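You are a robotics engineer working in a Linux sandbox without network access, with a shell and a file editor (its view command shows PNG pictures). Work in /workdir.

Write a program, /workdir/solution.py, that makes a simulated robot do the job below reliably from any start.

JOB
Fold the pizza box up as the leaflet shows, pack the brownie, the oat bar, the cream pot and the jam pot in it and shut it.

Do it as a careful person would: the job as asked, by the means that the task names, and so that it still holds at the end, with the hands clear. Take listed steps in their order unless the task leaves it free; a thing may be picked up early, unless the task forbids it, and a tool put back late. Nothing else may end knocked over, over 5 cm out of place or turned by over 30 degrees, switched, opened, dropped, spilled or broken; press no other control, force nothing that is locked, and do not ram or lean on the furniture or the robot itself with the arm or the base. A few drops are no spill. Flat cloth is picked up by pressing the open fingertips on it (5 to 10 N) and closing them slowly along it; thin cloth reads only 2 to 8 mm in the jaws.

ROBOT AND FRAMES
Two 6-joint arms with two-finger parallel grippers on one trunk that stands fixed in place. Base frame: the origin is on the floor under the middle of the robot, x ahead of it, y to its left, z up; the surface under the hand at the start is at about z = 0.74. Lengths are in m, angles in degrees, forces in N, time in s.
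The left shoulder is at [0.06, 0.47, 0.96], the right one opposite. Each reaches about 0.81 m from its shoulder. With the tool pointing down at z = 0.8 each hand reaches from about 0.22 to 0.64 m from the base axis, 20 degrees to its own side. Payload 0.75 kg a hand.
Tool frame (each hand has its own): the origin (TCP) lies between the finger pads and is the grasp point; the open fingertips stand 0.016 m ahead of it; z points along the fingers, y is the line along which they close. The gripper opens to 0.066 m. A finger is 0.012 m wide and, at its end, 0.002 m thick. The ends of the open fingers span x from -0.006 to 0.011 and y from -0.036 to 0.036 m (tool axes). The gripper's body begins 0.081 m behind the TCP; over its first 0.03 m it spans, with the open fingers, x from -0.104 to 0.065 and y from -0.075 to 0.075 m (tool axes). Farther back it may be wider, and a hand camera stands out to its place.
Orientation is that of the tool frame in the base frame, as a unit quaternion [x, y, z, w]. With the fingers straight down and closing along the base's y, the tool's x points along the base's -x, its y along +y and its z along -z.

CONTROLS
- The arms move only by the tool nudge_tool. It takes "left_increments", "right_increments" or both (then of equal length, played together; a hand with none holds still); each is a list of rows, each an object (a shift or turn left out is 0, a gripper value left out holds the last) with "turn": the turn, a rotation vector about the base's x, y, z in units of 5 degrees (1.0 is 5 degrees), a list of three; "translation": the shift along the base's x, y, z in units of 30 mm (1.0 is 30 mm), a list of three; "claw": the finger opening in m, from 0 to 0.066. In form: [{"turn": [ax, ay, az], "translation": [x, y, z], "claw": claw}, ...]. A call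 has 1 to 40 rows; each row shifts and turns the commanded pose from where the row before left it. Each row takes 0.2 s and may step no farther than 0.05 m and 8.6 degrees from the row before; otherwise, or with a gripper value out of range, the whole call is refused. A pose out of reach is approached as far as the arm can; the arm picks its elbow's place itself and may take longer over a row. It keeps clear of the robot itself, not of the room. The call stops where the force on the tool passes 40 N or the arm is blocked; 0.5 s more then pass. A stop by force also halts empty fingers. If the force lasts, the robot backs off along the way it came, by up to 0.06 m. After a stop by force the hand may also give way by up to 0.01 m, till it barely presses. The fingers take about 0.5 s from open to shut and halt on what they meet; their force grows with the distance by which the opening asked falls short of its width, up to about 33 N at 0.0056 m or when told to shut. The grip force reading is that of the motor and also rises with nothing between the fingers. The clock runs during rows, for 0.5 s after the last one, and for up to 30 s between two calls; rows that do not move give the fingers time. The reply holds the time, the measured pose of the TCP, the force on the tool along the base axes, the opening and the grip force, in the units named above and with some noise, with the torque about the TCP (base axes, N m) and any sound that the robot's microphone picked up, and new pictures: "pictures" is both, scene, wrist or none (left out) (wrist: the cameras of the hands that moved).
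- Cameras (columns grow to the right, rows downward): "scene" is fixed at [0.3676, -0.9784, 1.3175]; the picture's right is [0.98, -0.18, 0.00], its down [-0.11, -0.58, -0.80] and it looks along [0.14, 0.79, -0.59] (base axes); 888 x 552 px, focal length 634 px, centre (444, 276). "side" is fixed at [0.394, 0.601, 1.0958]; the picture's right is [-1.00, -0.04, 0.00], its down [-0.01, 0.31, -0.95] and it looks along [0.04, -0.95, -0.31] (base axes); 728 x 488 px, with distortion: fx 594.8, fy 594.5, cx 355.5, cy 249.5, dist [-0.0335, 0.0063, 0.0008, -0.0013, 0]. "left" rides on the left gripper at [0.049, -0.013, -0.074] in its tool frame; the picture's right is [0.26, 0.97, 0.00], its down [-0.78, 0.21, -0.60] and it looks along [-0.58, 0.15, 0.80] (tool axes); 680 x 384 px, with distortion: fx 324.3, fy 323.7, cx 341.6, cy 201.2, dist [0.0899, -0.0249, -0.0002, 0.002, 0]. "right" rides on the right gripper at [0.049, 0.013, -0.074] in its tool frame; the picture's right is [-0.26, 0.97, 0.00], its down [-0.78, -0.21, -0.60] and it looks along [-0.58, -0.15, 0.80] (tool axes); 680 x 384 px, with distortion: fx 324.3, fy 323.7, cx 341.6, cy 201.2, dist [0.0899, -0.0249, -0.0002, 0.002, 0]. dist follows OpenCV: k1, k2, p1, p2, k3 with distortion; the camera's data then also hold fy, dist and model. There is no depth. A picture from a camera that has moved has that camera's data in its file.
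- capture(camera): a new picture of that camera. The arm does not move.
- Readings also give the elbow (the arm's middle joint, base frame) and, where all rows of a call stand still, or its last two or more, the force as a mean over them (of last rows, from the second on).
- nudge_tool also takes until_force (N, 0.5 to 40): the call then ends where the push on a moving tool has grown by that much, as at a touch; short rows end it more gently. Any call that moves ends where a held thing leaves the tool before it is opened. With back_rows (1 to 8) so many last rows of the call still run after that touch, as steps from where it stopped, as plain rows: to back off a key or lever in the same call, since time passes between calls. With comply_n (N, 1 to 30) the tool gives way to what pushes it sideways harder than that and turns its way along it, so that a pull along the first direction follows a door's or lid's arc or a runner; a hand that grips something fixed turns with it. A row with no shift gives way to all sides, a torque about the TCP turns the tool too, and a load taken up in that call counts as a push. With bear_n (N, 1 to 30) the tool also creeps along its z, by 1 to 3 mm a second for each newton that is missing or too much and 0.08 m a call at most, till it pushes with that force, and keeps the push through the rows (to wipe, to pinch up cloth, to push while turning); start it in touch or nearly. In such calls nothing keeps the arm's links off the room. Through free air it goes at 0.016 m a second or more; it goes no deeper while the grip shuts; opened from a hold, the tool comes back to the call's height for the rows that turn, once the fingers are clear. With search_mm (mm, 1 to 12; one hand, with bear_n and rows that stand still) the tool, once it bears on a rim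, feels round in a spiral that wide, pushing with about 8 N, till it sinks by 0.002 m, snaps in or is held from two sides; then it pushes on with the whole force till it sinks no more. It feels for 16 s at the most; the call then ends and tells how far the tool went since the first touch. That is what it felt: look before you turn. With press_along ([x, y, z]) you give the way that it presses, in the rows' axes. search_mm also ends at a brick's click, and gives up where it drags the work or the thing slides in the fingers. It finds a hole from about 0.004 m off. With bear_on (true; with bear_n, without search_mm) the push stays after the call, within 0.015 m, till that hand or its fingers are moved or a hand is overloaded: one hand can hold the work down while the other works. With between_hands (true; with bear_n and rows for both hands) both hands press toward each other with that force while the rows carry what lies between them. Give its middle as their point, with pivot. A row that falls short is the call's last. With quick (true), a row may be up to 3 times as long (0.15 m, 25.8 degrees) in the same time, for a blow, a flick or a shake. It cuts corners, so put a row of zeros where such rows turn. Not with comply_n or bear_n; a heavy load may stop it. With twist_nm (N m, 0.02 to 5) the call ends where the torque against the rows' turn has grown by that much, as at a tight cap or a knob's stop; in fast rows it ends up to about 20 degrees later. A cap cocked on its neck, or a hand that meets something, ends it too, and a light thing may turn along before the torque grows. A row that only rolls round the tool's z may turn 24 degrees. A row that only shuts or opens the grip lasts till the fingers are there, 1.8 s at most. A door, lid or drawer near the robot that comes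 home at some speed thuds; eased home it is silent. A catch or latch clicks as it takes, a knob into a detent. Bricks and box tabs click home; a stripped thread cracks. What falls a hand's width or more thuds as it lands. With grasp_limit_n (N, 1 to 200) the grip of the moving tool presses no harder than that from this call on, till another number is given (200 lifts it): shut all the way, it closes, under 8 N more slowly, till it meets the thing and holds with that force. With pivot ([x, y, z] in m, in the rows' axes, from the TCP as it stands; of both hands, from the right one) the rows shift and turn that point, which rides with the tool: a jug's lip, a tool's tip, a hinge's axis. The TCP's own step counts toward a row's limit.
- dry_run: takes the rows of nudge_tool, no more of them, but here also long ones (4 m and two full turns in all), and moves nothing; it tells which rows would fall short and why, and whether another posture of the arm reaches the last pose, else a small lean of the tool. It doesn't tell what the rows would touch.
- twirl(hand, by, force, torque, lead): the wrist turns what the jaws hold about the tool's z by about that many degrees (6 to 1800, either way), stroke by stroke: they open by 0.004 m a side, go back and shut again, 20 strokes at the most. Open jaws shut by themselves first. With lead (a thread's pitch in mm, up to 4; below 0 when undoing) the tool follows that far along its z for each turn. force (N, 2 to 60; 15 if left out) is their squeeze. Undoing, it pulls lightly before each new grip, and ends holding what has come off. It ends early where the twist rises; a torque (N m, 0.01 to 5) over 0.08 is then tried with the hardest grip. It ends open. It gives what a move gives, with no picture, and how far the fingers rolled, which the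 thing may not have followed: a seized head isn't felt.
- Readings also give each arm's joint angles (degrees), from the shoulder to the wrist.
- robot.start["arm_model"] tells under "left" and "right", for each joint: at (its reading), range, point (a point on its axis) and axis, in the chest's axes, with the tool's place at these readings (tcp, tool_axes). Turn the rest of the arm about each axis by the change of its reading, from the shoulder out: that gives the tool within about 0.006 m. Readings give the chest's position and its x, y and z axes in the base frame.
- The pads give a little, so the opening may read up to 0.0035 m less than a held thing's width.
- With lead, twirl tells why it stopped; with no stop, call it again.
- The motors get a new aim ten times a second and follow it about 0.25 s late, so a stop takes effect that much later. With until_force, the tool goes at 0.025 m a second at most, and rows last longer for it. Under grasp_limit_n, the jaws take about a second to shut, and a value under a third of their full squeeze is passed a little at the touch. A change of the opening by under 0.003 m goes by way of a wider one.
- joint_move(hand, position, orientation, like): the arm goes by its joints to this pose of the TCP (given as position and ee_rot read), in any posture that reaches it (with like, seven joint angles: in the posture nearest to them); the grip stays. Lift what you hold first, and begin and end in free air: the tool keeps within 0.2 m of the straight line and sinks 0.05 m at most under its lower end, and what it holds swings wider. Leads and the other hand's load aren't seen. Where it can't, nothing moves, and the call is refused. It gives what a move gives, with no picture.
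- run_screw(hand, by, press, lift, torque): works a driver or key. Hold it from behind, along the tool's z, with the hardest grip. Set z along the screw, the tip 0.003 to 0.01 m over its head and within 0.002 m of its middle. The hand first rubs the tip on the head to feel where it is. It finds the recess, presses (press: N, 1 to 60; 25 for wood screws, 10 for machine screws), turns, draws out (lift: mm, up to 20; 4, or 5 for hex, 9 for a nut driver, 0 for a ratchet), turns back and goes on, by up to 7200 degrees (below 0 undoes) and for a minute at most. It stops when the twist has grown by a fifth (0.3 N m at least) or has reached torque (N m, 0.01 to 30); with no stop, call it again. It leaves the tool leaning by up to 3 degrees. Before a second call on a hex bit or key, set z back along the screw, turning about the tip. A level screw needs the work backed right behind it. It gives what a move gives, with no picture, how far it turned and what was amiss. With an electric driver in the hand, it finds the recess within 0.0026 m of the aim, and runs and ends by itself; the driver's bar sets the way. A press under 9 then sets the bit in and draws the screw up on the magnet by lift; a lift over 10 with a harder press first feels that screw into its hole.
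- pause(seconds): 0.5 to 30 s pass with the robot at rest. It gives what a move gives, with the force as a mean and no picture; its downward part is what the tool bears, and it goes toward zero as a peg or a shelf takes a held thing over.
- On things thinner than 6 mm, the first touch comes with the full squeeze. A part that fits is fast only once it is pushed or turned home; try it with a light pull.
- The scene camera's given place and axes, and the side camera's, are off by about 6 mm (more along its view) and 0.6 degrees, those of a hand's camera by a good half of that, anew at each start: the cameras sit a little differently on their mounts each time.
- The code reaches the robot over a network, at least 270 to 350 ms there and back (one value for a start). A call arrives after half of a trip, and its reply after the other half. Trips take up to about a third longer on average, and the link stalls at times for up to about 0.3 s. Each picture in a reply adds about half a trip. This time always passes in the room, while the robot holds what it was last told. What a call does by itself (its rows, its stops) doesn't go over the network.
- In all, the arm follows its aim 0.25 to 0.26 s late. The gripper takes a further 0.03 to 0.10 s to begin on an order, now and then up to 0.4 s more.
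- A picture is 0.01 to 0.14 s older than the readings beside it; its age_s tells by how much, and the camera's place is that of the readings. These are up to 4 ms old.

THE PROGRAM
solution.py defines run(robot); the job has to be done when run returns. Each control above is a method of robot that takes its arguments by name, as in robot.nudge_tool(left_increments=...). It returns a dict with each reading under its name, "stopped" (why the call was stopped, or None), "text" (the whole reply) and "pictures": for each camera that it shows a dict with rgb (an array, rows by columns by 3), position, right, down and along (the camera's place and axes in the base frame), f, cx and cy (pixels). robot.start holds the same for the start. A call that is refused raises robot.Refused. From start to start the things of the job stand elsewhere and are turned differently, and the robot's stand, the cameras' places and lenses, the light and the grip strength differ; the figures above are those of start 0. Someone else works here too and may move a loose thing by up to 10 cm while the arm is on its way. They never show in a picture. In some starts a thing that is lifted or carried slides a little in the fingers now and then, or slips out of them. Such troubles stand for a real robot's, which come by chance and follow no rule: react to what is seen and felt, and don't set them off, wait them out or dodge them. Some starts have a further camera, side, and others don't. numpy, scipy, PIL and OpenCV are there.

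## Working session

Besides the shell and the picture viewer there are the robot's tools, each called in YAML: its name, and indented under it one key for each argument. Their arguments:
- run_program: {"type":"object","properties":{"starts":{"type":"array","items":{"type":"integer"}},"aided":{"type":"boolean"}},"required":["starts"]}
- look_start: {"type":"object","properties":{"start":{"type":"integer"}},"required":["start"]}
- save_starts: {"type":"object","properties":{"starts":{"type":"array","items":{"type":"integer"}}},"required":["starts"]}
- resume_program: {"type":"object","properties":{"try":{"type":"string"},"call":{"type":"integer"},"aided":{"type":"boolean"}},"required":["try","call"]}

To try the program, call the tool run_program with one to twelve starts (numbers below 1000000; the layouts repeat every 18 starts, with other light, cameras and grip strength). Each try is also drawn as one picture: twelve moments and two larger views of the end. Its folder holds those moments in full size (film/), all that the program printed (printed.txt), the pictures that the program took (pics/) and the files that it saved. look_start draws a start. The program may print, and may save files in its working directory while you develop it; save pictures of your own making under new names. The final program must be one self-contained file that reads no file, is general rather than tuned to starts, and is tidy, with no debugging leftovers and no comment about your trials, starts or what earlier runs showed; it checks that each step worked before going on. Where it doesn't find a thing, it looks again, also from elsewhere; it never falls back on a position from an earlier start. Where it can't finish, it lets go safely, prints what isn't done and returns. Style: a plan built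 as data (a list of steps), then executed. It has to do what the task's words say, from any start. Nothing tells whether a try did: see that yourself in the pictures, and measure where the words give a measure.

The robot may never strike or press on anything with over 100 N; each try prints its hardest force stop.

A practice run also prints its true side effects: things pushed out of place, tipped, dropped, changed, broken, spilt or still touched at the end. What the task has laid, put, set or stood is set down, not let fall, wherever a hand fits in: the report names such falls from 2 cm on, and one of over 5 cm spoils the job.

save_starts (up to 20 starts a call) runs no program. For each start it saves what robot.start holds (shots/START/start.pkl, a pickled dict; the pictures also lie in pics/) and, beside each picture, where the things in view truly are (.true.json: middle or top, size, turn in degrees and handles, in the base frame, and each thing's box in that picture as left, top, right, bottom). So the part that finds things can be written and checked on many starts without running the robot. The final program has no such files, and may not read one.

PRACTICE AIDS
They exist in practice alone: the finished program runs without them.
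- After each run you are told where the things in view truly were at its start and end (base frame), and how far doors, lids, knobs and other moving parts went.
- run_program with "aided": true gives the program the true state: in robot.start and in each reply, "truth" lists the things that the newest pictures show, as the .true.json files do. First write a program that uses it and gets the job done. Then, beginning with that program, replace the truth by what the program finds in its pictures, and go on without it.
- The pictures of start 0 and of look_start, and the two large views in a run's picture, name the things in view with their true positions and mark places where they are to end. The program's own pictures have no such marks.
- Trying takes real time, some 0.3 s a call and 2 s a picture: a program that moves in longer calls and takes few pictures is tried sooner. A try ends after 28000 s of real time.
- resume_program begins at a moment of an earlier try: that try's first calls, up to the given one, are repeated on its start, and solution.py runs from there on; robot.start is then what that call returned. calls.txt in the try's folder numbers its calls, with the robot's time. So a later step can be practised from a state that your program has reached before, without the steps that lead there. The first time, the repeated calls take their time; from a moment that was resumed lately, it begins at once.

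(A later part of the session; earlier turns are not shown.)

```bash
cd /workdir/dev; cat src/m2_sight.py
```

```text
class Picture:
    """A camera's picture, with the lens and the place that the robot reports for it."""

    def __init__(self, camera, data, joints=None):
        self.camera, self.rgb, self.joints = camera, np.asarray(data['rgb']), joints
        self.focal = vec(data['f'], data.get('fy', data['f']))
        self.centre = vec(data['cx'], data['cy'])
        self.dist = np.array(data.get('dist', np.zeros(5)), float)
        axes = Rotation.from_matrix(np.array([data['right'], data['down'], data['along']]).T).as_matrix()
        self.reported = Pose(1000 * np.array(data['position']), axes)
        self.size = vec(*self.rgb.shape[1::-1])
        self.blue = cv2.GaussianBlur(self.rgb[:, :, 2].astype(np.float32), (0, 0), 0.7)
        self.bright = np.percentile(self.blue, 97)
        self.clear = np.ones(self.blue.shape, np.uint8)
        self.gaps = None

    def project(self, points):
        """Pixels of points given in the camera's axes."""
        xy = np.clip(points[..., :2] / np.maximum(points[..., 2:], 1), -1.5, 1.5)
        k1, k2, p1, p2, k3 = self.dist
        r = (xy * xy).sum(-1, keepdims=True)
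        skew = 2 * xy * (xy @ [p2, p1])[..., None] + r * [p2, p1]
        return (xy * (1 + r * (k1 + r * (k2 + r * k3))) + skew) * self.focal + self.centre

    def rays(self, pixels):
        xy = (pixels - self.centre) / self.focal
        for _ in range(5):
            rays = np.concatenate([xy, np.ones_like(xy[..., :1])], -1)
            xy = xy + (pixels - self.project(rays * 10)) / self.focal
        return unit(np.concatenate([xy, np.ones_like(xy[..., :1])], -1))

    def shows(self, pixels):
        inside = ((pixels > 5) & (pixels < self.size - 6)).all(-1)
        u, v = np.moveaxis(np.clip(pixels, 0, self.size - 1).astype(int), -1, 0)
        return inside & (self.clear[v, u] > 0)

    def gap(self, pixels, normals, most):
        """How far each pixel is from a white-to-dark edge that faces the way of its normal, as a share of most."""
        if self.gaps is None:
            level = np.log(self.blue + 0.08 * self.bright)
            gx, gy = (cv2.Sobel(level, cv2.CV_32F, *d) / 8 for d in ((1, 0), (0, 1)))
            ridge = cv2.Canny((gx * 2000).astype(np.int16), (gy * 2000).astype(np.int16), 130, 200, L2gradient=True) > 0
            ridge &= (cv2.dilate(self.blue, np.ones((5, 5))) > 0.42 * self.bright) & (self.clear > 0)
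            facing = np.degrees(np.arctan2(-gy, -gx))
            self.gaps = np.array([cv2.distanceTransform(np.uint8(~(ridge & (np.abs(wrap(facing - 22.5 * k)) < 28))), cv2.DIST_L2, 3) for k in range(16)])
        k = np.round(np.degrees(np.arctan2(normals[..., 1], normals[..., 0])) / 22.5).astype(int) % 16
        u, v = np.moveaxis(np.clip(pixels + 0.5, 0, self.size - 1).astype(int), -1, 0)
        return np.where(self.shows(pixels), np.minimum(self.gaps[k, v, u] / most, 1), 0.7)

    def edges(self, pixels, normals, reach):
        """The offset along each normal to a white-to-dark edge; whether there is one; whether the spot is lit."""
        steps = np.arange(-reach - 2, reach + 2.1, 0.5)
        line = pixels[:, None] + steps[None, :, None] * normals[:, None]
        value = map_coordinates(self.blue, [line[..., 1], line[..., 0]], order=1, mode='nearest')
        before, after = value[:, :-8], value[:, 8:]
        slope = value[:, 3:-5] - value[:, 5:-3]
        good = (np.minimum(after, value[:, 6:-2]) < 0.72 * before) & (before > 0.35 * self.bright)
        k = (slope * good * (1 - 0.3 * np.abs(steps[4:-4]) / reach)).argmax(1)
        rows = np.arange(len(k))
        found = good[rows, k] & (k > 0) & (k < slope.shape[1] - 1)
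        k = np.clip(k, 1, slope.shape[1] - 2)
        a, b, c = (slope[rows, k + i] for i in (-1, 0, 1))
        offset = steps[k + 4] + 0.5 * np.clip(0.5 * (a - c) / np.minimum(a - 2 * b + c, -1e-6), -1, 1)
        return offset, found, value.max(1) > 0.35 * self.bright


def finger_edges():
    """Points on the outline of the open fingertips as a hand's camera sees them, in the fingertips' frame."""
    points, dark, along = [], [], []
    for s in (1, -1):
        high, low = vec(4.8, 32.7 * s, 0), vec(-4.8, 32.7 * s, 0)
        for a, b, inward in [(high, low, -Z), (low, low + vec(-4, s, -12), X), (high + vec(0.3, 1.2 * s, 0), high + vec(2.4, 7.5 * s, -12), -X)]:
            for share in np.linspace(0.2, 0.8, 6):
                points.append(a + share * (b - a))
                along.append(unit(b - a))
                dark.append(inward)
    return np.array(points), np.array(along), np.array(dark)


FINGER_POINT, FINGER_ALONG, FINGER_DARK = finger_edges()
FINGER_HULL = np.array([(6.8, 31, 2), (-6.5, 31, 2), (6.8, 36, 2), (18, 35, -62), (-28, 35, -62), (14, 74, -62), (-28, 74, -62)])


class Sight:
    """What the pictures tell, as one Kalman filter: the box's place and fold angles, and the errors of the
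    arms' readings and of the cameras' mounts. Each picture's card edges are matched with a model of the blank."""

    def __init__(self, chains):
        self.chains, self.index, spread = chains, {}, []
        parts = [('box', [150, 150, 2, 30]), ('folds', [0.01] * len(NAMES)), ('scene', [8] * 3 + [0.7] * 3), ('shake', [0.3] * 3 + [0.08] * 3)]
        for hand in chains:
            parts += [(hand, [3, 3, 5, 0.3, 0.3, 0.3]), (hand + ' foot', [4, 4, 4]),
                      (hand + ' joints', [0.8, 1, 1, 2, 2, 3.5]), (hand + ' sag', [0.001, 0.05, 0.05, 0.3, 0.3, 0.001])]
        for name, sigmas in parts:
            self.index[name] = np.arange(len(spread), len(spread) + len(sigmas))
            spread += sigmas
        self.x, self.P = np.zeros(len(spread)), np.diag(np.square(spread))
        self.x[self.index['box']] = 430, -220, 740, 180
        for hand in chains:
            self.x[self.index[hand + ' sag']] = 0, 0.08, 0, -0.25, -0.35, 0

    def __getitem__(self, name):
        return self.x[self.index[name]]

    def fold_index(self, name):
        return self.index['folds'][NAMES.index(name)]

    @property
    def box(self):
        return Pose(self['box'][:3], turn(Z, self['box'][3]))

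    @property
    def angles(self):
        return dict(zip(NAMES, self['folds']))

    def bend(self, hand, q):
        """How far the true joint angles lie from their readings."""
        return self[hand + ' joints'] + self[hand + ' sag'] * self.chains[hand].weight(q)

    def hand(self, hand, q):
        """Where the fingertips truly are at these joint readings."""
        return self.chains[hand].forward(q + self.bend(hand, q))[0] + self[hand + ' foot']

    def doubt(self, shift=0.0, spin=0.0, folds=None):
        """Allow for the box having moved, and for creases having changed by about so much: {panel: (angle, spread)}."""
        i = self.index['box']
        self.P[i, i] += np.square([shift, shift, 0, spin])
        for name, (angle, spread) in (folds or {}).items():
            i = self.fold_index(name)
            self.P[i, :] = self.P[:, i] = 0
            self.x[i], self.P[i, i] = angle, spread ** 2

    def mount(self, picture):
        """A hand camera's pose in the fingertips' frame."""
        given = self.chains[picture.camera].forward(picture.joints)[0].inv() @ picture.reported
        return given @ Pose(self[picture.camera][:3], turn(self[picture.camera][3:], 1))

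    def eye(self, picture):
        if picture.joints is None:
            pose = picture.reported @ Pose(self['scene'][:3], turn(self['scene'][3:], 1))
        else:
            pose = self.hand(picture.camera, picture.joints) @ self.mount(picture)
        return pose @ Pose(self['shake'][:3], turn(self['shake'][3:], 1))

    def mask_fingers(self, picture):
        if picture.joints is not None:
            for s in (1, -1):
                pixels = picture.project(self.mount(picture).inv()(FINGER_HULL * [1, s, 1]))
                cv2.fillConvexPoly(picture.clear, cv2.convexHull(pixels.astype(np.int32)), 0)

    def outline(self, picture, among=None):
        """The model's white-to-dark edges in a picture: their numbers, places in the box frame, pixels and normals."""
        poses, eye = folded(self.angles), self.box.inv() @ self.eye(picture)
        n = np.arange(len(EDGE_PANEL)) if among is None else np.flatnonzero(among[EDGE_PANEL])
        R, p = (np.array([getattr(poses[name], part) for name in NAMES])[EDGE_PANEL[n]] for part in 'Rp')
        points = np.einsum('nij,nj->ni', R, EDGE_POINT[n]) + p
        local = eye.inv()(points)
        pixels = picture.project(local)
        run = picture.project(eye.inv()(points + np.einsum('nij,nj->ni', R, EDGE_ALONG[n]))) - pixels
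        keep = picture.shows(pixels) & (local[:, 2] > 20) & (np.linalg.norm(run, axis=1) > 0.25 * picture.focal[0] / local[:, 2])
        n, points, pixels, normals = n[keep], points[keep], pixels[keep], unit(run[keep])[:, ::-1] * [1, -1]
        probes = pixels[:, None] + vec(-1.7, -0.5, 0.5, 1.7)[:, None] * normals[:, None]
        white, depth = (a.reshape(-1, 4) for a in cast(poses, eye.p, picture.rays(probes.reshape(-1, 2)) @ eye.R.T))
        own = np.abs(depth[:, 1:3].min(1) - np.linalg.norm(points - eye.p, axis=1)) < 5
        keep = own & (white[:, 0] == white[:, 1]) & (white[:, 1] != white[:, 2]) & (white[:, 2] == white[:, 3])
        return n[keep], points[keep], pixels[keep], (normals * np.where(white[:, :1], 1, -1))[keep]

    def slopes(self, picture, n, points):
        """How the pixels of these model points move with each entry of the state."""
        box, eye, poses = self.box, self.eye(picture), folded(self.angles)
        world, degree = box(points), np.radians(1)
        moves = np.zeros((len(points), len(self.x), 3))
        i = self.index['box']
        moves[:, i[:3]] = np.eye(3)
        moves[:, i[3]] = degree * np.cross(Z, world - box.p)
        for k, name in enumerate(NAMES[1:], 1):
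            hinge = box @ poses[name]
            moves[:, self.fold_index(name)] = degree * OWNERS[EDGE_PANEL[n], k, None] * np.cross(hinge.R @ PANELS[name].axis, world - hinge(PANELS[name].crease))
        if picture.joints is not None:
            hand = picture.camera
            _, axes, joints = self.chains[hand].forward(picture.joints + self.bend(hand, picture.joints))
            moves[:, self.index[hand + ' foot']] = -np.eye(3)
            moves[:, self.index[hand + ' joints']] = -degree * np.cross(axes, world[:, None] - joints)
            moves[:, self.index[hand + ' sag']] = moves[:, self.index[hand + ' joints']] * self.chains[hand].weight(picture.joints)[:, None]
        return self.lens_slopes(picture, eye.inv()(world), moves @ eye.R, (picture.camera, 'shake'))

    def lens_slopes(self, picture, local, moves, mounts):
        for name in mounts:
            moves[:, self.index[name][:3]] = -np.eye(3)
            moves[:, self.index[name][3:]] = -np.radians(1) * np.cross(np.eye(3), local[:, None])
        lens = np.stack([picture.project(local + 0.5 * d) - picture.project(local - 0.5 * d) for d in np.eye(3)], 1)
        return moves @ lens

    def correct(self, prior, slopes, offsets, weights):
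        """One step of the iterated update; returns the covariance that goes with it."""
        info = np.linalg.inv(self.P) + slopes.T @ (weights[:, None] * slopes)
        self.x = prior + np.linalg.solve(info, slopes.T @ (weights * (offsets + slopes @ (self.x - prior))))
        return np.linalg.inv(info)

    def see_fingers(self, picture):
        """Place a hand's camera on its hand by where it shows the open fingertips."""
        prior = self.x.copy()
        for reach in (20, 12, 6, 3, 2):
            back = self.mount(picture).inv()
            pixels = picture.project(back(FINGER_POINT))
            normals = unit(picture.project(back(FINGER_POINT + FINGER_ALONG)) - pixels)[:, ::-1] * [1, -1]
            normals *= np.sign(((picture.project(back(FINGER_POINT + FINGER_DARK)) - pixels) * normals).sum(1))[:, None]
            offsets, found, _ = picture.edges(pixels, normals, reach)
            slopes = self.lens_slopes(picture, back(FINGER_POINT), np.zeros((len(pixels), len(self.x), 3)), (picture.camera,))
            after = self.correct(prior, np.einsum('ndk,nk->nd', slopes, normals), offsets, 0.3 * found / (1 + (3 * offsets / reach) ** 2))
        if found.mean() < 0.75 or np.median(np.abs(offsets)) > 0.8:
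            self.x = prior
            return False
        self.P = after
        return True

    def search(self, picture, prior):
        """Move the state to where the model's edges lie best on the picture's, within what is in doubt."""
        n, points, pixels, normals = self.outline(picture)
        if len(n) < 12:
            return
        some = np.linspace(0, len(n) - 1, min(len(n), 160)).astype(int)
        pixels, normals, root = pixels[some], normals[some], np.linalg.cholesky(self.P)
        slopes = np.einsum('ndk,de->nke', self.slopes(picture, n[some], points[some]), root)
        _, strength, modes = np.linalg.svd(slopes.reshape(-1, len(root)), full_matrices=False)
        strength /= np.sqrt(len(some))
        modes = modes[strength > 1]
        if not len(modes):
            return
        slopes, random = slopes @ modes.T, np.random.default_rng(len(n))
        here = modes @ np.linalg.solve(root, self.x - prior)
        best = np.zeros((1, len(modes)))
        for spread in np.geomspace(1.3 * strength[0], 1, 7):
            trials = best[random.integers(len(best), size=900)] + random.normal(size=(900, len(modes))) * np.minimum(1, spread / strength[:len(modes)])
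            trials = np.vstack([best, trials])
            cost = picture.gap(pixels + np.einsum('nke,te->tnk', slopes, trials), normals, 3 + 0.6 * spread).mean(1)
            best = trials[np.argsort(cost + 0.004 * ((trials + here) ** 2).sum(1))[:20]]
        self.x = self.x + root @ modes.T @ best[0]

    def update(self, picture, least=0.55):
        """Take in a picture. False, with nothing changed, if the model does not fit it."""
        i = self.index['shake']
        self.P[i, :] = self.P[:, i] = 0
        self.x[i], self.P[i, i] = 0, np.square([0.3] * 3 + [0.08] * 3)
        prior = self.x.copy()
        self.mask_fingers(picture)
        self.search(picture, prior)
        for reach in (8, 5, 3, 2.5, 2.5):
            n, points, pixels, normals = self.outline(picture)
            if len(n) < 12:
                self.x = prior
                return False
            offsets, found, lit = picture.edges(pixels, normals, reach)
            slopes = np.einsum('ndk,nk->nd', self.slopes(picture, n, points), normals)
            after = self.correct(prior, slopes, offsets, 0.2 * found / (1 + (3 * offsets / reach) ** 2))
        near = found & (np.abs(offsets) < 1.5)
        self.match = near.sum() / max(lit.sum(), 1), near.sum()
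        if self.match[0] < least or near.sum() < 12:
            self.x = prior
            return False
        self.P = after
        return True

    def find_box(self, picture, span, spin):
        """Look for the box, folded as it is, anywhere within span and spin of where it was thought to be."""
        _, points, pixels, normals = self.outline(picture)
        some = np.linspace(0, len(points) - 1, 100).astype(int)
        back, origin, places = self.eye(picture).inv(), self['box'], []
        shifts = np.mgrid[-span:span + 1:10, -span:span + 1:10, 0:1].reshape(3, -1).T + origin[:3]
        for change in np.arange(-spin, spin + 1, 3):
            trial = picture.project(back(shifts[:, None] + points[some] @ turn(Z, origin[3] + change).T))
            cost = picture.gap(trial, normals[some] @ turn(Z, change)[:2, :2], 12).mean(1)
            places.append((cost.min(), *shifts[cost.argmin()], origin[3] + change))
        x, P, i = self.x, self.P, self.index['box'][[0, 1, 3]]
        for _, *place in sorted(places)[:4]:
            self.x, self.P = x.copy(), P.copy()
            self.x[self.index['box']] = place
            self.P[i, :] = self.P[:, i] = 0
            self.P[i, i] = np.square([12, 12, 3])
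            if self.update(picture):
                return True
        self.x, self.P = x, P
        return False
```

```bash
cd /workdir/dev; cat src/m3_arm.py src/m4_fold.py src/dev.py cal.py
```

```text
FRICTION = vec(0.15, 0.75, 0.4, 0.1, 0.15, 0.15)
STIFFNESS = vec(2.2, 4.4, 4, 1.35, 2.5, 0.18)


def down(azimuth):
    """Fingers straight down, with the camera's side toward this azimuth."""
    return turn(Z, azimuth) @ np.diag([1.0, -1, -1])


class Arm:
    """Moves one hand's fingertips to true poses in the base frame, allowing for the joints' errors, friction and give."""

    def __init__(self, job, name):
        self.job, self.name, self.chain = job, name, job.sight.chains[name]
        self.slack = np.zeros(6)
        self.claw = 1000 * self.reading('gripper_width')
        self.anchor()

    def reading(self, name):
        return np.array(self.job.reply[f'{self.name}_{name}'])

    @property
    def q(self):
        tool = Pose(1000 * self.reading('position'), Rotation.from_quat(self.reading('ee_rot')).as_matrix())
        return self.chain.inverse(tool @ Pose(TIP), self.reading('joint angles')[Chain.JOINTS])[0]

    @property
    def pose(self):
        return self.job.sight.hand(self.name, self.q)

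    @property
    def width(self):
        return 1000 * float(self.reading('gripper_width'))

    def anchor(self):
        """Reckon the next move from where the hand has come to rest."""
        self.q_goal, self.goal, self.load = self.q, self.pose, np.zeros(6)
        self.aim = self.chain.forward(self.q_goal + FRICTION * self.slack)[0]

    def solve(self, pose, q=None):
        """The joint readings at which the fingertips have this pose, and how far they miss it."""
        sight, miss = self.job.sight, 0
        if q is None:
            way = pose.p - 200 * pose.R[:, 2] - self.chain.points[0]
            q = vec(np.degrees(np.arctan2(way[1], way[0])), 25, 80, 0, 70, 0)
            q[5] = rotvec(self.chain.forward(q)[0].R.T @ pose.R)[2]
        for _ in range(2):
            bend = sight.bend(self.name, q)
            q, miss = self.chain.inverse(pose + -sight[self.name + ' foot'], q + bend)
            q = q - bend
        return q, miss

    def rows_to(self, q, claw):
        """The rows that take the command on to these joint readings."""
        self.slack = np.clip(self.slack + (q - self.q_goal) / 0.12, -1, 1)
        pose, axes, points = self.chain.forward(q)
        give = (np.cross(axes, pose.p - points) @ self.load[:3] + axes @ self.load[3:]) / 1000 / STIFFNESS
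        aim = self.chain.forward(q + FRICTION * self.slack + give)[0]
        shift, spin = aim(-TIP) - self.aim(-TIP), rotvec(aim.R @ self.aim.R.T)
        count = int(max(np.linalg.norm(shift) / 49, np.linalg.norm(spin) / 8.5)) + 1
        self.q_goal, self.aim = q, aim
        row = {'translation': (shift / count / 30).tolist(), 'turn': (spin / count / 5).tolist(), 'claw': float(np.clip(claw, 0, OPEN)) / 1000}
        return [row] * count

    def send(self, rows, free, **options):
        for first in range(0, len(rows), 40):
            reply = self.job.call('nudge_tool', **{self.name + '_increments': rows[first:first + 40]}, **options)
            if reply['stopped']:
                self.slack = np.zeros(6)
                break
        if free or reply['stopped']:
            self.anchor()
        return reply

    def move(self, *path, claw=None, step=30, spin=7, free=True, push=None, wait=0, **options):
        """Go straight from pose to pose; claw may list one opening for each. push is the force and the torque
        (N mm, about the fingertips) to put on what the fingers touch; in touch it lasts till another is given."""
        rows, stops, start = [], [], self.load
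        end = push if push is not None else np.zeros(6) if free else start
        for pose, self.claw in zip(path, np.broadcast_to(self.claw if claw is None else claw, len(path))):
            count = int(max(np.linalg.norm(pose.p - self.goal.p) / step, np.linalg.norm(rotvec(pose.R @ self.goal.R.T)) / spin)) + 1
            stops += [(self.goal.toward(pose, i / count), self.claw) for i in range(1, count + 1)]
            self.goal = pose
        stops += stops[-1:] * wait
        for i, (pose, opening) in enumerate(stops, 1):
            q, miss = self.solve(pose, self.q_goal)
            if miss > 6:
                raise Trouble(f'the {self.name} hand cannot reach {pose.p.round()}')
            self.load = start + (end - start) * min(1, i / min(3, len(stops)))
            rows += self.rows_to(q, opening)
        return self.send(rows, free, **options)

    def travel(self, pose, claw=None, height=850):
        """Go to a pose by the joints, through free air, with the fingertips at that height or higher on the way."""
        self.claw = self.claw if claw is None else claw
        q, miss = self.solve(pose)
        if miss > 2:
            raise Trouble(f'the {self.name} hand cannot reach {pose.p.round()}')
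        stops = [self.solve(self.goal + max(0, height - self.goal.p[2]) * Z, self.q_goal)[0], self.solve(pose + max(0, height - pose.p[2]) * Z, q)[0], q]
        rows, self.goal, self.load = [], pose, np.zeros(6)
        for stop in stops:
            start = self.q_goal
            count = int(np.max(np.abs(stop - start) / [5, 5, 5, 7, 7, 7.5]) + 0.9)
            for i in range(1, count + 1):
                rows += self.rows_to(start + (stop - start) * i / count, self.claw)
        return self.send(rows or self.rows_to(q, self.claw), True)

    def settle(self, pose, within=1.2, tries=3, **options):
        """Correct what the soft joints have left of a move."""
        for _ in range(tries):
            now = self.pose
            if np.linalg.norm(now.p - pose.p) < within and np.linalg.norm(rotvec(now.R @ pose.R.T)) < 0.6 * within:
                break
            self.move(pose, wait=1, **options)


class Cell:
    """The robot, its arms and what it has seen."""

    def __init__(self, robot):
        self.robot, self.reply = robot, robot.start
        chest = Pose(1000 * np.array(self.reply['chest position']), np.array(self.reply['chest axes']).T)
        self.sight = Sight({hand: Chain(self.reply['arm_model'][hand], chest) for hand in ('right', 'left')})
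        self.right, self.left = Arm(self, 'right'), Arm(self, 'left')

    def call(self, control, **arguments):
        reply = getattr(self.robot, control)(**arguments)
        self.reply = {**self.reply, **reply}
        return reply

    def picture(self, camera):
        data = self.call('capture', camera=camera)['pictures'][camera]
        return Picture(camera, data, None if camera == 'scene' else getattr(self, camera).q)


def wrench(force, lever, torque=0):
    return np.r_[force, np.cross(lever, force) + torque]


def in_steps(openings):
    """These openings, ending at the last one, with no change of under 3 mm."""
    steps = [openings[-1]]
    for opening in openings[-2::-1]:
        steps.append(opening if opening - steps[-1] > 3.2 else steps[-1])
    return steps[::-1]


class Bite:
    """A flap's fold with one hand. The inner fingertip pins the card inside the crease, the outer finger takes the
    flap's edge, and the hand rolls and shuts so that neither slides. In the section, u runs outward from the crease."""

    def __init__(self, frame, length, inside, start, side):
        self.frame, self.length, self.side = frame, length, side
        self.pin = vec(-inside, CARD)
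        chord = self.edge(start) - self.pin
        rest = np.radians(-np.degrees(np.arcsin(CARD / (chord[0] + 2))))
        self.depth = chord @ [-np.sin(rest), np.cos(rest)]

    def edge(self, angle):
        c, s = np.cos(np.radians(angle)), np.sin(np.radians(angle))
        return vec(self.length * c + CARD / 2 * s, CARD / 2 + self.length * s - CARD / 2 * c)

    def grip(self, angle):
        """The hand's inward lean and its opening with the flap at this angle."""
        chord = self.edge(angle) - self.pin
        slant = np.arcsin(min(1, self.depth / np.linalg.norm(chord)))
        return np.degrees(np.arctan2(chord[1], chord[0]) - slant), np.linalg.norm(chord) * np.cos(slant) - 0.087 * self.depth

    def pose(self, lean, opening):
        R = turn(-Y, lean)
        return self.frame @ Pose(vec(self.pin[0], 0, self.pin[1]) + R[:, 0] * opening / 2, R @ down(90 * self.side))

    def push(self, pose, press, inward, moment):
        return wrench(self.frame.R @ vec(-inward, 0, -press), self.frame([self.pin[0], 0, self.pin[1]]) - pose.p, -moment * self.frame.R[:, 1])


def crease_frame(sight, name, along=0):
    """On the table under a crease: x outward, y along the crease."""
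    panel = PANELS[name]
    R = np.array([panel.out, np.cross(Z, panel.out), Z]).T
    return sight.box @ Pose(panel.crease * [1, 1, 0] + along * R[:, 1], R)


import pickle, time, os
np.set_printoptions(precision=1, suppress=True, linewidth=220)
SH={'right side':'RS','left side':'LS','right front ear':'RFE','left front ear':'LFE','right back ear':'RBE','left back ear':'LBE','front wall':'FW','wall top':'WT','inner wall':'IW','back wall':'BW','right lid wing':'RW','left lid wing':'LW','lid flap':'LF'}
class Dev:
    log=[]; n=0; states={}; th={}; job=None; tag=''; loud=True
def _call(self, control, **kw):
    rep=Dev.call0(self,control,**kw); Dev.n+=1; Dev.job=self
    Dev.log.append((Dev.tag,dict(rep),(control,kw,(self.sight.x.copy(),self.sight.P.astype(np.float64).copy()) if rep.get('pictures') else None),Dev.n))
    Dev.new={t['name']:t for t in rep.get('truth',[])} if rep.get('pictures') else {}; Dev.th.update(Dev.new)
    return rep
Dev.call0=Cell.call; Cell.call=_call
def _send(self,rows,free,**kw):
    goal=self.goal; rep=Dev.send0(self,rows,free,**kw)
    if Dev.loud or rep["stopped"]:
        B=self.job.sight.box; now=self.pose
        extra=' | '.join(l for l in rep['text'].split('\n') if not l.startswith(('left','right','clock','chest','stopped','stops so','picture','truth')))[:150]
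        print(Dev.n,Dev.tag,self.name[0],f"p={B.inv()(now.p)} d={(now.p-goal.p)@B.R} dr={rotvec(now.R@goal.R.T)@B.R} F={(self.reading('wrist_force')@B.R).round()} T={(self.reading('torque')@B.R*10).round()} w={self.width:.1f} g={self.reading('finger_force')}",(rep['stopped'] or '')[:90],extra,tstr() if rep.get('pictures') else '')
    return rep
Dev.send0=Arm.send; Arm.send=_send
def tstr():
    out=' '.join(f"{SH.get(n[10:],n[10:])}={t['now']:.0f}" for n,t in sorted(Dev.new.items()) if 'now' in t and abs(t['now'])>.5)
    if 'pizza box' in Dev.new:
        b=Dev.new['pizza box']; out+=f" box={np.array(b['centre'][:2])*1000} {b['yaw']} tilt={b['tilt']}"
    return out
def tag(t): Dev.tag=t
def snap(job,cam='scene'):
    pic=job.picture(cam); print(Dev.n,Dev.tag,cam,tstr()); return pic
def mark(job,name=''):
    S=job.sight
    Dev.states[Dev.n]=dict(x=S.x.copy(),P=S.P.copy(),reply={k:v for k,v in job.reply.items() if k!='pictures'},th=dict(Dev.th),
        extra={k:v for k,v in vars(job).items() if k not in('robot','reply','sight','left','right') and not callable(v)},
        arms={a.name:dict(slack=a.slack,claw=a.claw,q_goal=a.q_goal,load=a.load,goal=(a.goal.p,a.goal.R),aim=(a.aim.p,a.aim.R)) for a in(job.left,job.right)})
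    print('MARK',Dev.n,name,'t=%.0f'%job.reply['clock'])
def restore(robot,cls,run,n):
    import glob
    d=[f for f in sorted(glob.glob(f'/workdir/runs/{run}*/states.pkl'))][0]; Dev.states=pickle.load(open(d,'rb')); st=Dev.states[n]; Dev.states={k:v for k,v in Dev.states.items() if k<=n}
    class R:
        start={**st['reply'],**robot.start}
        def __getattr__(s,k): return getattr(robot,k)
    job=cls(R()); job.sight.x,job.sight.P=st['x'],st['P']; Dev.n=n; Dev.th=st['th']; vars(job).update(st['extra'])
    for a in(job.left,job.right):
        v=dict(st['arms'][a.name]); v['goal']=Pose(*v['goal']); v['aim']=Pose(*v['aim']); vars(a).update(v)
    return job
def run(robot):
    try: main(robot)
    finally:
        Dev.log.append(('start',dict(robot.start),None,-1))
        pickle.dump(Dev.log,open('log.pkl','wb')); pickle.dump(Dev.states,open('states.pkl','wb'))


def calibrate(job):
    S=job.sight; arm=job.right
    print('scene',S.find_box(Picture('scene',job.reply['pictures']['scene']),170,48),S['box'])
    print('wrist',S.update(Picture('right',job.reply['pictures']['right'],arm.q)),S.match)
    job.left.travel(Pose([300,330,1000],down(180)))
    for tgt,az,lean,dist in[((0,40),0,(0,0),280),((0,-110),70,(0,20),200),((0,200),-70,(20,0),210),((0,130),20,(0,-35),200)]:
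        R=S.box.R@turn([*lean,0],1)@down(az); look=R@vec(-.58,-.15,.8)
        arm.travel(Pose(S.box([*tgt,0])-look*dist-R@vec(46,13,-90),R))
        pic=job.picture('right'); print(S.see_fingers(pic),S.update(pic),S.match,S['box'],S['right joints'],S['right'])
```

```bash
cd /workdir/dev; cat x.py e.py v.py mk.sh; cat tv.py util.py
```

```text
def look(job,folds={},shift=8):
    S=job.sight; S.doubt(shift,2,folds); pic=job.picture('right'); ok=S.update(pic); t=tstr()
    pic=job.picture('scene'); ok2=S.update(pic)
    print('  see',int(ok),int(ok2),S['box'],{SH.get(k,k):round(float(S.angles[k]),1) for k in folds},'|',tstr())
def edge(L,a):
    c,s=np.cos(np.radians(a)),np.sin(np.radians(a)); return vec(L*c+1.5*s,1.5+L*s-1.5*c)
def truth(name): return Dev.th['pizza box '+name]['now']
class Sec:
    def __init__(s,job,name,side,along=0):
        s.job,s.arm,s.F,s.side=job,job.right,crease_frame(job.sight,name,along),side
    def pose(s,pin,lean,w):
        R=turn(-Y,lean); return s.F@Pose(vec(pin[0],0,pin[1])+R[:,0]*w/2,R@down(90*s.side))
    def held(s,a,r,lift=2):
        R=turn(-Y,a-90); return s.F@Pose(vec(0,0,1.5+lift)+R[:,2]*r,R@down(90*s.side))
    def push(s,p,at,n,inw=0,m=0): return wrench(s.F.R@vec(-inw,0,-n),s.F([at[0],0,at[1]])-p.p,-m*s.F.R[:,1])
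    def st(s,t=''):
        arm=s.arm; now=s.F.inv()@arm.pose; y=now.R[:,1]*np.sign(now.R[0,1]); a,b=now.p-y*arm.width/2,now.p+y*arm.width/2
        print(Dev.n,Dev.tag,t,f"in({a[0]:.1f},{a[2]:.1f}) out({b[0]:.1f},{b[2]:.1f}) F={(arm.reading('wrist_force')@s.F.R)[[0,2]].round()} w={arm.width:.1f} g={arm.reading('finger_force'):.0f}",tstr())
    def reach(s,P0,w0):
        arm=s.arm
        if np.linalg.norm(arm.goal.p-P0.p)>110 or np.linalg.norm(rotvec(arm.goal.R@P0.R.T))>60: arm.travel(P0+70*Z,claw=w0)
        else: arm.move(P0+70*Z,claw=w0)
        arm.move(P0+13*Z,step=15); arm.settle(P0+6*Z,tries=2)
def bite(job,name,start,roll,L=43.3,inside=17,side=1,N=22,P=5,G=20,along=0,close=False,pics='wrist'):
    S=job.sight; arm=job.right; c=Sec(job,name,side,along); pin=(-inside,4); Dev.loud=False; tag(f'{SH[name]}{start:.0f}')
    e=edge(L,start); w=e[0]+inside-0.087*e[1]; l0=np.degrees((min(2.5,1+e[1]*.15)-3)/w)
    depth=(e-[-inside,3])@[-np.sin(np.radians(l0)),np.cos(np.radians(l0))]
    def chord(lean,ins):
        A=np.arange(0,130,.5); C=np.array([edge(L,a)-[-ins,3] for a in A]); n=np.linalg.norm(C,axis=1); sl=np.arcsin(np.minimum(1,depth/n))
        LEAN=np.degrees(np.arctan2(C[:,1],C[:,0])-sl); return np.interp(lean,LEAN,n*np.cos(sl)-.087*depth),np.interp(lean,LEAN,A)
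    w0=min(66,w+7); P0=c.pose(pin,l0,w0); c.reach(P0,w0)
    bear=dict(free=False,bear_n=N,press_along=[0,0,-1])
    arm.move(P0+.5*Z,step=4,free=False); arm.move(P0,wait=2,push=c.push(P0,pin,N),free=False)
    shut=chord(l0,1)[0]-8
    P1=c.pose(pin,l0,w-3); arm.move(P1,claw=shut,wait=4,push=c.push(P1,pin,N,P),grasp_limit_n=G,**bear); c.st(f'touch {w:.1f}')
    if close:
        ws=np.linspace(arm.width,2,int((arm.width-2)/3.3)+1)[1:]
        for part in np.array_split(ws,2):
            arm.move(*[c.pose(pin,0,x) for x in part],claw=[max(0,x-6) for x in part],wait=2,push=c.push(c.pose(pin,0,part[-1]),pin,N-6,3),pictures=pics,free=False,grasp_limit_n=200); c.st(f'close {part[-1]:.0f}')
        arm.move(arm.goal,claw=20,wait=2,push=np.zeros(6),free=False); th=[85]
    else:
        ins=max(1,inside-(w-2.5-arm.width)); leans=np.linspace(l0,roll,int(roll/4)+2)[1:]; ws,th=np.array([chord(l,ins) for l in leans]).T; ws-=2.5
        for part in np.array_split(np.arange(len(leans)),1 if roll<20 else 2):
            path=[c.pose(pin,leans[i],ws[i]) for i in part]; arm.move(*path,push=c.push(path[-1],pin,N,P,200),pictures=pics,**bear); c.st(f'want {th[part[-1]]:.0f} {ws[part[-1]]:.1f}')
        l=max(0,roll-28); w=arm.width; w2=min(66,w+12)
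        arm.move(c.pose(pin,l+3,w),push=c.push(arm.goal,pin,10),free=False,spin=5,grasp_limit_n=3)
        arm.move(c.pose(pin,l,w2-6)+3*Z,claw=w2,wait=2,push=np.zeros(6),free=False,grasp_limit_n=200)
    arm.move(arm.goal+-arm.goal.R[:,2]*45,Pose(P0.p+70*Z,P0.R),claw=[arm.claw,66])
    look(job,{name:(th[-1]*.62-8,14)}); mark(job)
    return truth(name)
def overfold(job,name,side,to=137,r=20,L=43.3,along=0,hold=8):
    S=job.sight; arm=job.right; c=Sec(job,name,side,along); a=S.angles[name]; tag(f'{SH[name]}over'); Dev.loud=False
    a1=max(a,75); e=edge(L,a); w=min(66,2*(abs(e[0]-(r+12)*np.cos(np.radians(a1)))+12))
    arm.move(c.held(a1,L+25),claw=w); arm.move(c.held(a1,r),step=10); arm.settle(c.held(a1,r)); arm.move(arm.goal,claw=0,wait=3,free=False,pictures='wrist'); c.st('clamp')
    arm.move(*[c.held(x,r) for x in np.linspace(a1,to,9)[1:]],free=False,pictures='both'); c.st('over'); job.call('pause',seconds=hold)
    arm.move(*[c.held(x,r) for x in np.linspace(to,88,6)[1:]],free=False); arm.move(arm.goal,claw=30,wait=3,free=False); arm.move(arm.goal+60*Z,claw=[66])
    look(job,{name:(.62*to-5,10)}); mark(job)
def ear(job,name,to=137,N=12,hold=6):
    S=job.sight; arm=job.right; tag(SH[name]); Dev.loud=False
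    sx=1 if 'right' in name else -1; sy=-1 if 'front' in name else 1
    H=vec(86.5*sx,88*sy,0); ex,ey=-sx*X,-sy*Y; wall=S.angles[PANELS[name].parent]
    d=lambda e: np.sin(np.radians(e))*ex-np.cos(np.radians(e))*ey
    n=lambda e: d(e-90)
    pin=H+36*d(to+3)+4*Z; top=H-40*np.cos(np.radians(wall))*ex
    def grip(e):
        C=top+(H-top)*max(0,(e-70)/(to-70))+(30+6*max(0,e)/to)*d(e)+1.5*n(e)+4*Z
        for _ in range(3): C2=C+n(e)*(12*abs(np.cross(unit(C2-pin if _ else C-pin),n(e))[2]))*min(1,(to-e)/30)
        a=unit(C2-pin); w=np.linalg.norm(C2-pin)
        return a,max(3,w-3.5*min(1,w/20))
    def pose(a,w,s,lean=4):
        R=turn(np.cross(a,Z),lean); az=np.degrees(np.arctan2(a[1],a[0]))+90*s
        return S.box@Pose(pin+R@a*w/2,R@down(az))
    es=np.linspace(0,to,15); grips=[grip(e) for e in es]; a0=unit(turn(Z,14*sx*-sy)@grips[0][0]); 
    s=min((1,-1),key=lambda s:max(abs(arm.solve(pose(*g,s))[0][5])+100*arm.solve(pose(*g,s))[1] for g in(grips[0],grips[7],grips[-1])))
    print(SH[name],'side',s,[(round(np.degrees(np.arctan2(a[1],a[0]))),round(w)) for a,w in [(a0,66)]+grips[::2]],arm.solve(pose(*grips[0],s))[0],arm.solve(pose(*grips[-1],s))[0])
    P0=pose(a0,66,s); arm.travel(P0+65*Z,claw=66); arm.move(P0+13*Z,step=15); arm.settle(P0+6*Z,tries=2)
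    push=lambda p,f: wrench(vec(0,0,-f),S.box(pin)-p.p)
    arm.move(P0+.5*Z,step=4,free=False); arm.move(P0,wait=2,push=push(P0,N),free=False)
    claws=np.array(in_steps([min(66,w) for a,w in grips])); Dev.loud=True
    for part in np.array_split(np.arange(15),3):
        path=[pose(grips[i][0],claws[i],s) for i in part]; arm.move(*path,claw=claws[part],push=push(path[-1],N),free=False,pictures='wrist',wait=1,spin=5)
    Dev.loud=False; job.call('pause',seconds=hold)
    back=list(range(13,5,-1)); path=[pose(grips[i][0],claws[i],s) for i in back]
    arm.move(*path,claw=claws[back],push=push(path[-1],N),free=False,wait=1)
    arm.move(arm.goal+3*Z,push=np.zeros(6),free=False); arm.move(arm.goal+70*Z,step=15); arm.move(arm.goal+10*Z,claw=66)
    look(job,{name:(78,12),PANELS[name].parent:(wall,3)}); mark(job)
def main(robot):
    job=restore(robot,Cell,'025',186)
    for n in('right front ear','left front ear','left back ear','right back ear'): ear(job,n)
# usage: v.py run cols width  n:cam[:x0,y0,x1,y1] ...
import sys,glob
from util import *
run=sorted(glob.glob(f'/workdir/runs/{int(sys.argv[1]):03d}_*'))[0]; cols,w=int(sys.argv[2]),int(sys.argv[3])
log=pickle.load(open(run+'/log.pkl','rb')); ims=[]
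ent={e[3] if len(e)>3 else i+1:e for i,e in enumerate(log)}
for a in sys.argv[4:]:
    t=a.split(':'); cam={'r':'right','l':'left','s':'scene','d':'side'}[t[1]]
    ns=[int(t[0])] if '-' not in t[0] else range(int(t[0].split('-')[0]),int(t[0].split('-')[1])+1)
    for n in ns:
        if n not in ent or cam not in ent[n][1].get('pictures',{}): continue
        im=ent[n][1]['pictures'][cam]['rgb'][:,:,::-1]
        if len(t)>2: c=list(map(int,t[2].split(','))); im=im[c[1]:c[3],c[0]:c[2]]
        im=(255*(im/255.)**.8).astype(np.uint8)
        im=cv2.resize(im,(w,int(im.shape[0]*w/im.shape[1])),interpolation=cv2.INTER_AREA if w<im.shape[1] else cv2.INTER_CUBIC)
        cv2.putText(im,f'{n} {ent[n][0]}',(4,16),0,.55,(0,0,255),2); ims.append(im)
h=max(i.shape[0] for i in ims); ims=[np.pad(i,((0,h-i.shape[0]),(0,0),(0,0))) for i in ims]
while len(ims)%cols: ims.append(np.zeros_like(ims[0]))
cv2.imwrite('/workdir/dev/a.png',np.vstack([np.hstack(ims[r:r+cols]) for r in range(0,len(ims),cols)]))
cd /workdir/dev; cat src/m*.py src/dev.py cal.py x.py e.py > ../solution.py; python -m py_compile ../solution.py
import pickle,json,glob,time,sys
for f in ('m0_geom','m1_card','m2_sight'): exec(open(f'/workdir/dev/src/{f}.py').read())
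np.set_printoptions(precision=2, suppress=True, linewidth=200)
def chains(st):
    chest=Pose(1000*np.array(st['chest position']),np.array(st['chest axes']).T)
    return {h:Chain(st['arm_model'][h],chest) for h in('right','left')}
def joints(ch,rep,h):
    pose=Pose(1000*np.array(rep[h+'_position']),Rotation.from_quat(rep[h+'_ee_rot']).as_matrix())@Pose(TIP)
    return ch[h].inverse(pose,np.array(rep[h+'_joint angles'])[Chain.JOINTS])[0]
def picture(ch,rep,cam): return Picture(cam,rep['pictures'][cam],joints(ch,rep,cam) if cam in ch else None)
def draw(S,pic,name,k=1):
    im=(255*(pic.rgb[:,:,::-1]/255.)**.8).astype(np.uint8); im[pic.clear==0]//=2
    im=cv2.resize(im,None,fx=k,fy=k,interpolation=cv2.INTER_CUBIC)
    n,p,px,nr=S.outline(pic)
    if len(n):
      off,f,lit=pic.edges(px,nr,2.5)
      for u,o,ff in zip(px,off,f): cv2.circle(im,tuple(((u+.5)*k*8-4).astype(int)),10,(0,200,0) if ff and abs(o)<1.5 else (0,0,255),-1,cv2.LINE_AA,3)
    cv2.imwrite(name,im)
def truth(s):
    th={}
    for f in glob.glob(f'/workdir/shots/{s}/pics/*.true.json'):
        for t in json.load(open(f))['things']: th[t['name']]=t
    return th
import pickle, json, glob, numpy as np, cv2
from scipy.spatial.transform import Rotation as Rot
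np.set_printoptions(precision=4, suppress=True, linewidth=160)
def rz(a): return Rot.from_euler('z',a,degrees=True).as_matrix()
def start(s): return pickle.load(open(f'/workdir/shots/{s}/start.pkl','rb'))
def truth(s):
    th={}
    for f in glob.glob(f'/workdir/shots/{s}/pics/*.true.json'):
        for t in json.load(open(f))['things']: th[t['name']]=t
    return th
def proj(pic,P):
    R=np.array([pic['right'],pic['down'],pic['along']]); c=(np.asarray(P)-pic['position'])@R.T
    x=c[...,0]/c[...,2]; y=c[...,1]/c[...,2]
    k1,k2,p1,p2,k3=pic.get('dist',np.zeros(5)); r=x*x+y*y; g=1+k1*r+k2*r*r+k3*r**3
    return np.stack([pic['f']*(x*g+2*p1*x*y+p2*(r+2*x*x))+pic['cx'],pic.get('fy',pic['f'])*(y*g+p1*(r+2*y*y)+2*p2*x*y)+pic['cy']],-1)
```

```bash
cd /workdir; ls runs | tail -30; ls runs/026_start0 runs/026_start0/film; cat runs/026_start0/printed.txt | tail -30; ls start0/pics; cat shots/0/pics/000_scene.true.json | head -c 5000
```

```text
002_start0
003_start0
004_start0
005_start0
006_start0
007_start0
008_start0
009_start0
010_start0
011_start0
012_start0
013_start0
014_start0
014_start13
014_start7
015_start0
016_start0
017_start0
018_start0
019_start0
020_start0
021_start0
022_start0
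023_start0
024_start0
025_start0
026_start0
runs/026_start0:
calls.txt
film
film.png
log.pkl
pics
printed.txt
solution.py
states.pkl

runs/026_start0/film:
00_317s.png
01_335s.png
02_372s.png
03_392s.png
04_418s.png
05_451s.png
06_459s.png
07_495s.png
08_521s.png
09_529s.png
10_562s.png
11_563s.png
RFE side 1 [(-42, 66), (-56, 66), (-66, 62), (-76, 56), (-86, 47), (-97, 36), (-108, 24), (-120, 12), (-138, 3)] [46.  35.9 97.8  3.7 45.6 17.6] [ 43.8  33.2 103.9  -2.7  39.5 101.9]
192 RFE r p=[ 70.7 -88.8   6.6] d=[ 0.7 -1.3  0.6] dr=[0.7 1.3 5.1] F=[ 3.  3. 17.] T=[ 8.  5. 10.] w=58.5 g=7.4   BW=1 FW=-3 IW=1 LFE=-1 LS=80 RBE=-6 RFE=22 RS=101 WT=1 box=[ 424. -246.] 170.0 tilt=1
193 RFE r p=[ 61.7 -77.5   4.7] d=[ 1.7 -2.2 -0.4] dr=[0.9 0.6 0.3] F=[ -5. -10.   8.] T=[ 2. -2.  0.] w=29.6 g=0.0   IW=1 LBE=-1 LFE=-1 LS=80 RBE=-6 RFE=83 RS=87 WT=1 box=[ 420. -257.] 163.0 tilt=0
194 RFE r p=[ 62.8 -63.6   3.8] d=[ 0.6 -2.2 -0.3] dr=[ 1.5  0.2 -0.3] F=[-2. -0.  0.] T=[ 1. -0.  0.] w=3.7 g=0.0 stopped in row 12 (right hand): the held thing left the tool; the commanded pose is now th  IW=1 LBE=-1 LFE=-1 LS=80 RBE=-6 RFE=132 RS=78 WT=1 box=[ 417. -260.] 163.0 tilt=0
  see 1 1 [ 412.2 -264.5  740.5  163.2] {'RFE': 75.9, 'RS': 78.0} | IW=1 LFE=-1 LS=80 RBE=-6 RFE=75 RS=78 WT=1 box=[ 412. -265.] 163.0 tilt=0
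MARK 201  t=458
LFE side 1 [(-140, 66), (-126, 68), (-116, 63), (-106, 56), (-97, 47), (-87, 35), (-75, 23), (-63, 12), (-42, 3)] [30.2 47.6 74.1 -0.9 54.8 82.9] [28.7 45.3 79.4  3.2 56.2 -4.7]
208 LFE r p=[-70.6 -86.7   5.4] d=[ 0.8  0.6 -0.6] dr=[-0.2 -0.7 -0.9] F=[-8. -7.  8.] T=[ 3. -2. -1.] w=56.6 g=0.0   IW=1 LBE=-1 LFE=30 LS=94 RBE=-6 RFE=75 RS=78 WT=1 box=[ 413. -265.] 163.0 tilt=0
209 LFE r p=[-57.9 -74.8   4.5] d=[ 3.1  0.1 -0.5] dr=[-0.5 -1.3 -0.2] F=[ -7. -10.   7.] T=[ 2. -1.  0.] w=29.2 g=0.1   IW=1 LBE=-1 LFE=94 LS=84 RBE=-6 RFE=75 RS=78 WT=1 box=[ 412. -265.] 164.0 tilt=0
210 LFE r p=[-57.6 -59.9   3.5] d=[ 4.6  1.5 -0.6] dr=[ 0.5 -2.9 -0.7] F=[ 8.  6. 13.] T=[-2.  2. -2.] w=3.0 g=1.9   IW=1 LBE=-1 LFE=136 LS=77 RBE=-6 RFE=75 RS=78 WT=1 box=[ 411. -266.] 164.0 tilt=0
  see 1 1 [ 412.2 -270.7  740.5  163.5] {'LFE': 80.2, 'LS': 76.0} | IW=1 LBE=-1 LFE=80 LS=77 RBE=-6 RFE=75 RS=78 WT=1 box=[ 412. -271.] 163.0 tilt=0
MARK 217  t=494
LBE side -1 [(141, 66), (127, 69), (118, 64), (108, 57), (99, 47), (90, 35), (78, 22), (65, 12), (42, 3)] [ 15.3  33.5 102.7  -7.4  44.2  -0.9] [ 17.8  35.  100.3  -2.4  49.3  83. ]
224 LBE r p=[-71.3  89.8   5.4] d=[ 1.   2.5 -0.5] dr=[1.1 0.2 0.4] F=[-7. -3.  6.] T=[-4.  0.  1.] w=56.2 g=0.0   LBE=28 LFE=80 LS=91 RBE=-6 RS=78 box=[ 412. -272.] 163.0 tilt=0
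225 LBE r p=[-60.4  81.9   4.5] d=[ 1.3  7.3 -0.5] dr=[ 2.1 -0.4  0.3] F=[ 6.  9. 17.] T=[-3.  0.  1.] w=27.8 g=0.1   LBE=82 LFE=80 LS=84 RBE=-6 RS=78 box=[ 411. -268.] 162.0 tilt=0
226 LBE r p=[-61.6  66.1   3.2] d=[ 0.7  4.7 -0.9] dr=[ 2.4 -1.1  0.7] F=[ 6.  6. 16.] T=[-0.  3.  2.] w=3.0 g=2.4   LBE=129 LFE=79 LS=75 RBE=-6 RFE=75 RS=78 box=[ 419. -264.] 158.0 tilt=0
  see 1 1 [ 416.6 -261.   740.5  159.3] {'LBE': 76.6, 'LS': 73.7} | LBE=76 LFE=79 LS=74 RBE=-6 RFE=75 RS=78 box=[ 418. -261.] 159.0 tilt=0
MARK 233  t=528
RBE side -1 [(40, 66), (54, 68), (63, 64), (73, 57), (82, 47), (92, 35), (104, 23), (116, 12), (138, 3)] [ 32.5  20.5 129.1  -1.7  35.   90. ] [ 35.4  23.5 123.8  -8.8  34.1  14.6]
239 RBE r p=[73.4 89.5  5.2] d=[ 1.7  2.1 -0.8] dr=[ 0.3 -0.9 -0.5] F=[ 2.  4. 13.] T=[-1. -0. -2.] w=56.2 g=0.1   LBE=76 LS=74 RBE=30 RFE=75 RS=92 box=[ 418. -261.] 159.0 tilt=0
240 RBE r p=[62.8 80.7  4.1] d=[ 1.5  5.9 -0.9] dr=[ 1.  -1.2 -0.1] F=[ 3. 10. 19.] T=[-0. -0. -1.] w=28.1 g=0.0   LBE=76 LFE=79 LS=74 RBE=87 RFE=75 RS=91 box=[ 416. -262.] 160.0 tilt=0
241 RBE r p=[61.8 67.3  3.6] d=[-0.5  5.9 -0.5] dr=[ 1.1 -1.5 -5.5] F=[2. 2. 0.] T=[-2.  1.  1.] w=3.0 g=0.8 stopped in row 12 (right hand): the held thing left the tool; the commanded pose is now th  LBE=76 LFE=79 LS=74 RBE=130 RFE=75 RS=86 box=[ 417. -259.] 161.0 tilt=0
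  see 1 1 [ 419.  -259.1  740.3  159.5] {'RBE': 77.0, 'RS': 81.8} | LBE=76 LFE=79 LS=74 RBE=76 RFE=75 RS=83 box=[ 419. -258.] 159.0 tilt=0
MARK 248  t=561
000_left.json
000_left.png
000_right.json
000_right.png
000_scene.json
000_scene.png
000_side.json
000_side.png
{"time_s": 0.0, "things": [{"name": "pizza box", "centre": [0.462, -0.25, 0.741], "size": [0.173, 0.183, 0.003], "yaw": 169.0, "tilt": 0, "foot_top_z": [0.74, 0.743], "box": [358, 256, 488, 335]}, {"name": "brownie", "centre": [0.557, 0.09, 0.757], "size": [0.052, 0.052, 0.024], "yaw": -98.0, "tilt": 0, "foot_top_z": [0.745, 0.769], "box": [432, 161, 460, 184]}, {"name": "pizza box inside", "top": [0.462, -0.252, 0.743], "size": [0.146, 0.146], "yaw": 169.0}, {"name": "oat bar", "centre": [0.535, 0.0, 0.755], "size": [0.075, 0.04, 0.02], "yaw": -15.0, "tilt": 0, "foot_top_z": [0.745, 0.765], "box": [421, 187, 464, 208]}, {"name": "cream pot", "centre": [0.449, 0.113, 0.755], "size": [0.045, 0.045, 0.021], "yaw": -102.0, "tilt": 0, "foot_top_z": [0.745, 0.766], "box": [375, 162, 399, 182]}, {"name": "jam pot", "centre": [0.431, 0.025, 0.755], "size": [0.045, 0.045, 0.021], "yaw": -102.0, "tilt": 0, "foot_top_z": [0.745, 0.766], "box": [370, 184, 395, 206]}, {"name": "pizza box right side", "centre": [0.356, -0.23, 0.741], "moves": "turns", "axis": [0.19, 0.98, 0.0], "pivot": [0.377, -0.234, 0.741], "now": 0.0, "shut_open": [90.0, 0.0], "box": [327, 258, 371, 334]}, {"name": "pizza box right front ear", "centre": [0.378, -0.116, 0.741], "handles": [[0.386, -0.097, 0.741]], "moves": "turns", "axis": [0.98, -0.19, 0.0], "pivot": [0.372, -0.143, 0.741], "now": -0.0, "shut_open": [90.0, 0.0], "box": [346, 238, 373, 258]}, {"name": "pizza box front wall", "centre": [0.484, -0.139, 0.741], "moves": "turns", "axis": [0.98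, -0.19, 0.0], "pivot": [0.48, -0.16, 0.741], "now": -0.0, "shut_open": [90.0, 0.0], "box": [371, 241, 482, 257]}, {"name": "pizza box wall top", "centre": [0.488, -0.114, 0.741], "moves": "turns", "axis": [0.98, -0.19, 0.0], "pivot": [0.488, -0.118, 0.741], "now": 0.0, "shut_open": [90.0, 0.0], "box": [376, 239, 478, 241]}, {"name": "pizza box right back ear", "centre": [0.335, -0.34, 0.741], "handles": [[0.336, -0.359, 0.741]], "moves": "turns", "axis": [-0.98, 0.19, 0.0], "pivot": [0.339, -0.316, 0.741], "now": 0.0, "shut_open": [90.0, 0.0], "box": [325, 332, 356, 360]}, {"name": "pizza box back wall", "centre": [0.441, -0.361, 0.741], "moves": "turns", "axis": [-0.98, 0.19, 0.0], "pivot": [0.445, -0.34, 0.741], "now": -0.0, "shut_open": [90.0, 0.0], "box": [355, 334, 488, 358]}, {"name": "pizza box inner wall", "centre": [0.493, -0.09, 0.741], "handles": [[0.495, -0.077, 0.741]], "moves": "turns", "axis": [0.98, -0.19, 0.0], "pivot": [0.489, -0.111, 0.741], "now": 0.0, "shut_open": [90.0, 0.0], "box": [377, 225, 478, 239]}, {"name": "snack tray", "centre": [0.494, 0.057, 0.742], "size": [0.19, 0.23, 0.005], "yaw": -102.0, "tilt": 0, "foot_top_z": [0.74, 0.745], "box": [346, 166, 478, 218]}, {"name": "pizza box left side", "centre": [0.569, -0.27, 0.741], "moves": "turns", "axis": [-0.19, -0.98, 0.0], "pivot": [0.547, -0.266, 0.741], "now": 0.0, "shut_open": [90.0, 0.0], "box": [481, 258, 518, 334]}, {"name": "pizza box left front ear", "centre": [0.59, -0.157, 0.741], "handles": [[0.585, -0.135, 0.741]], "moves": "turns", "axis": [0.98, -0.19, 0.0], "pivot": [0.586, -0.184, 0.741], "now": -0.0, "shut_open": [90.0, 0.0], "box": [482, 238, 507, 258]}]}
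```

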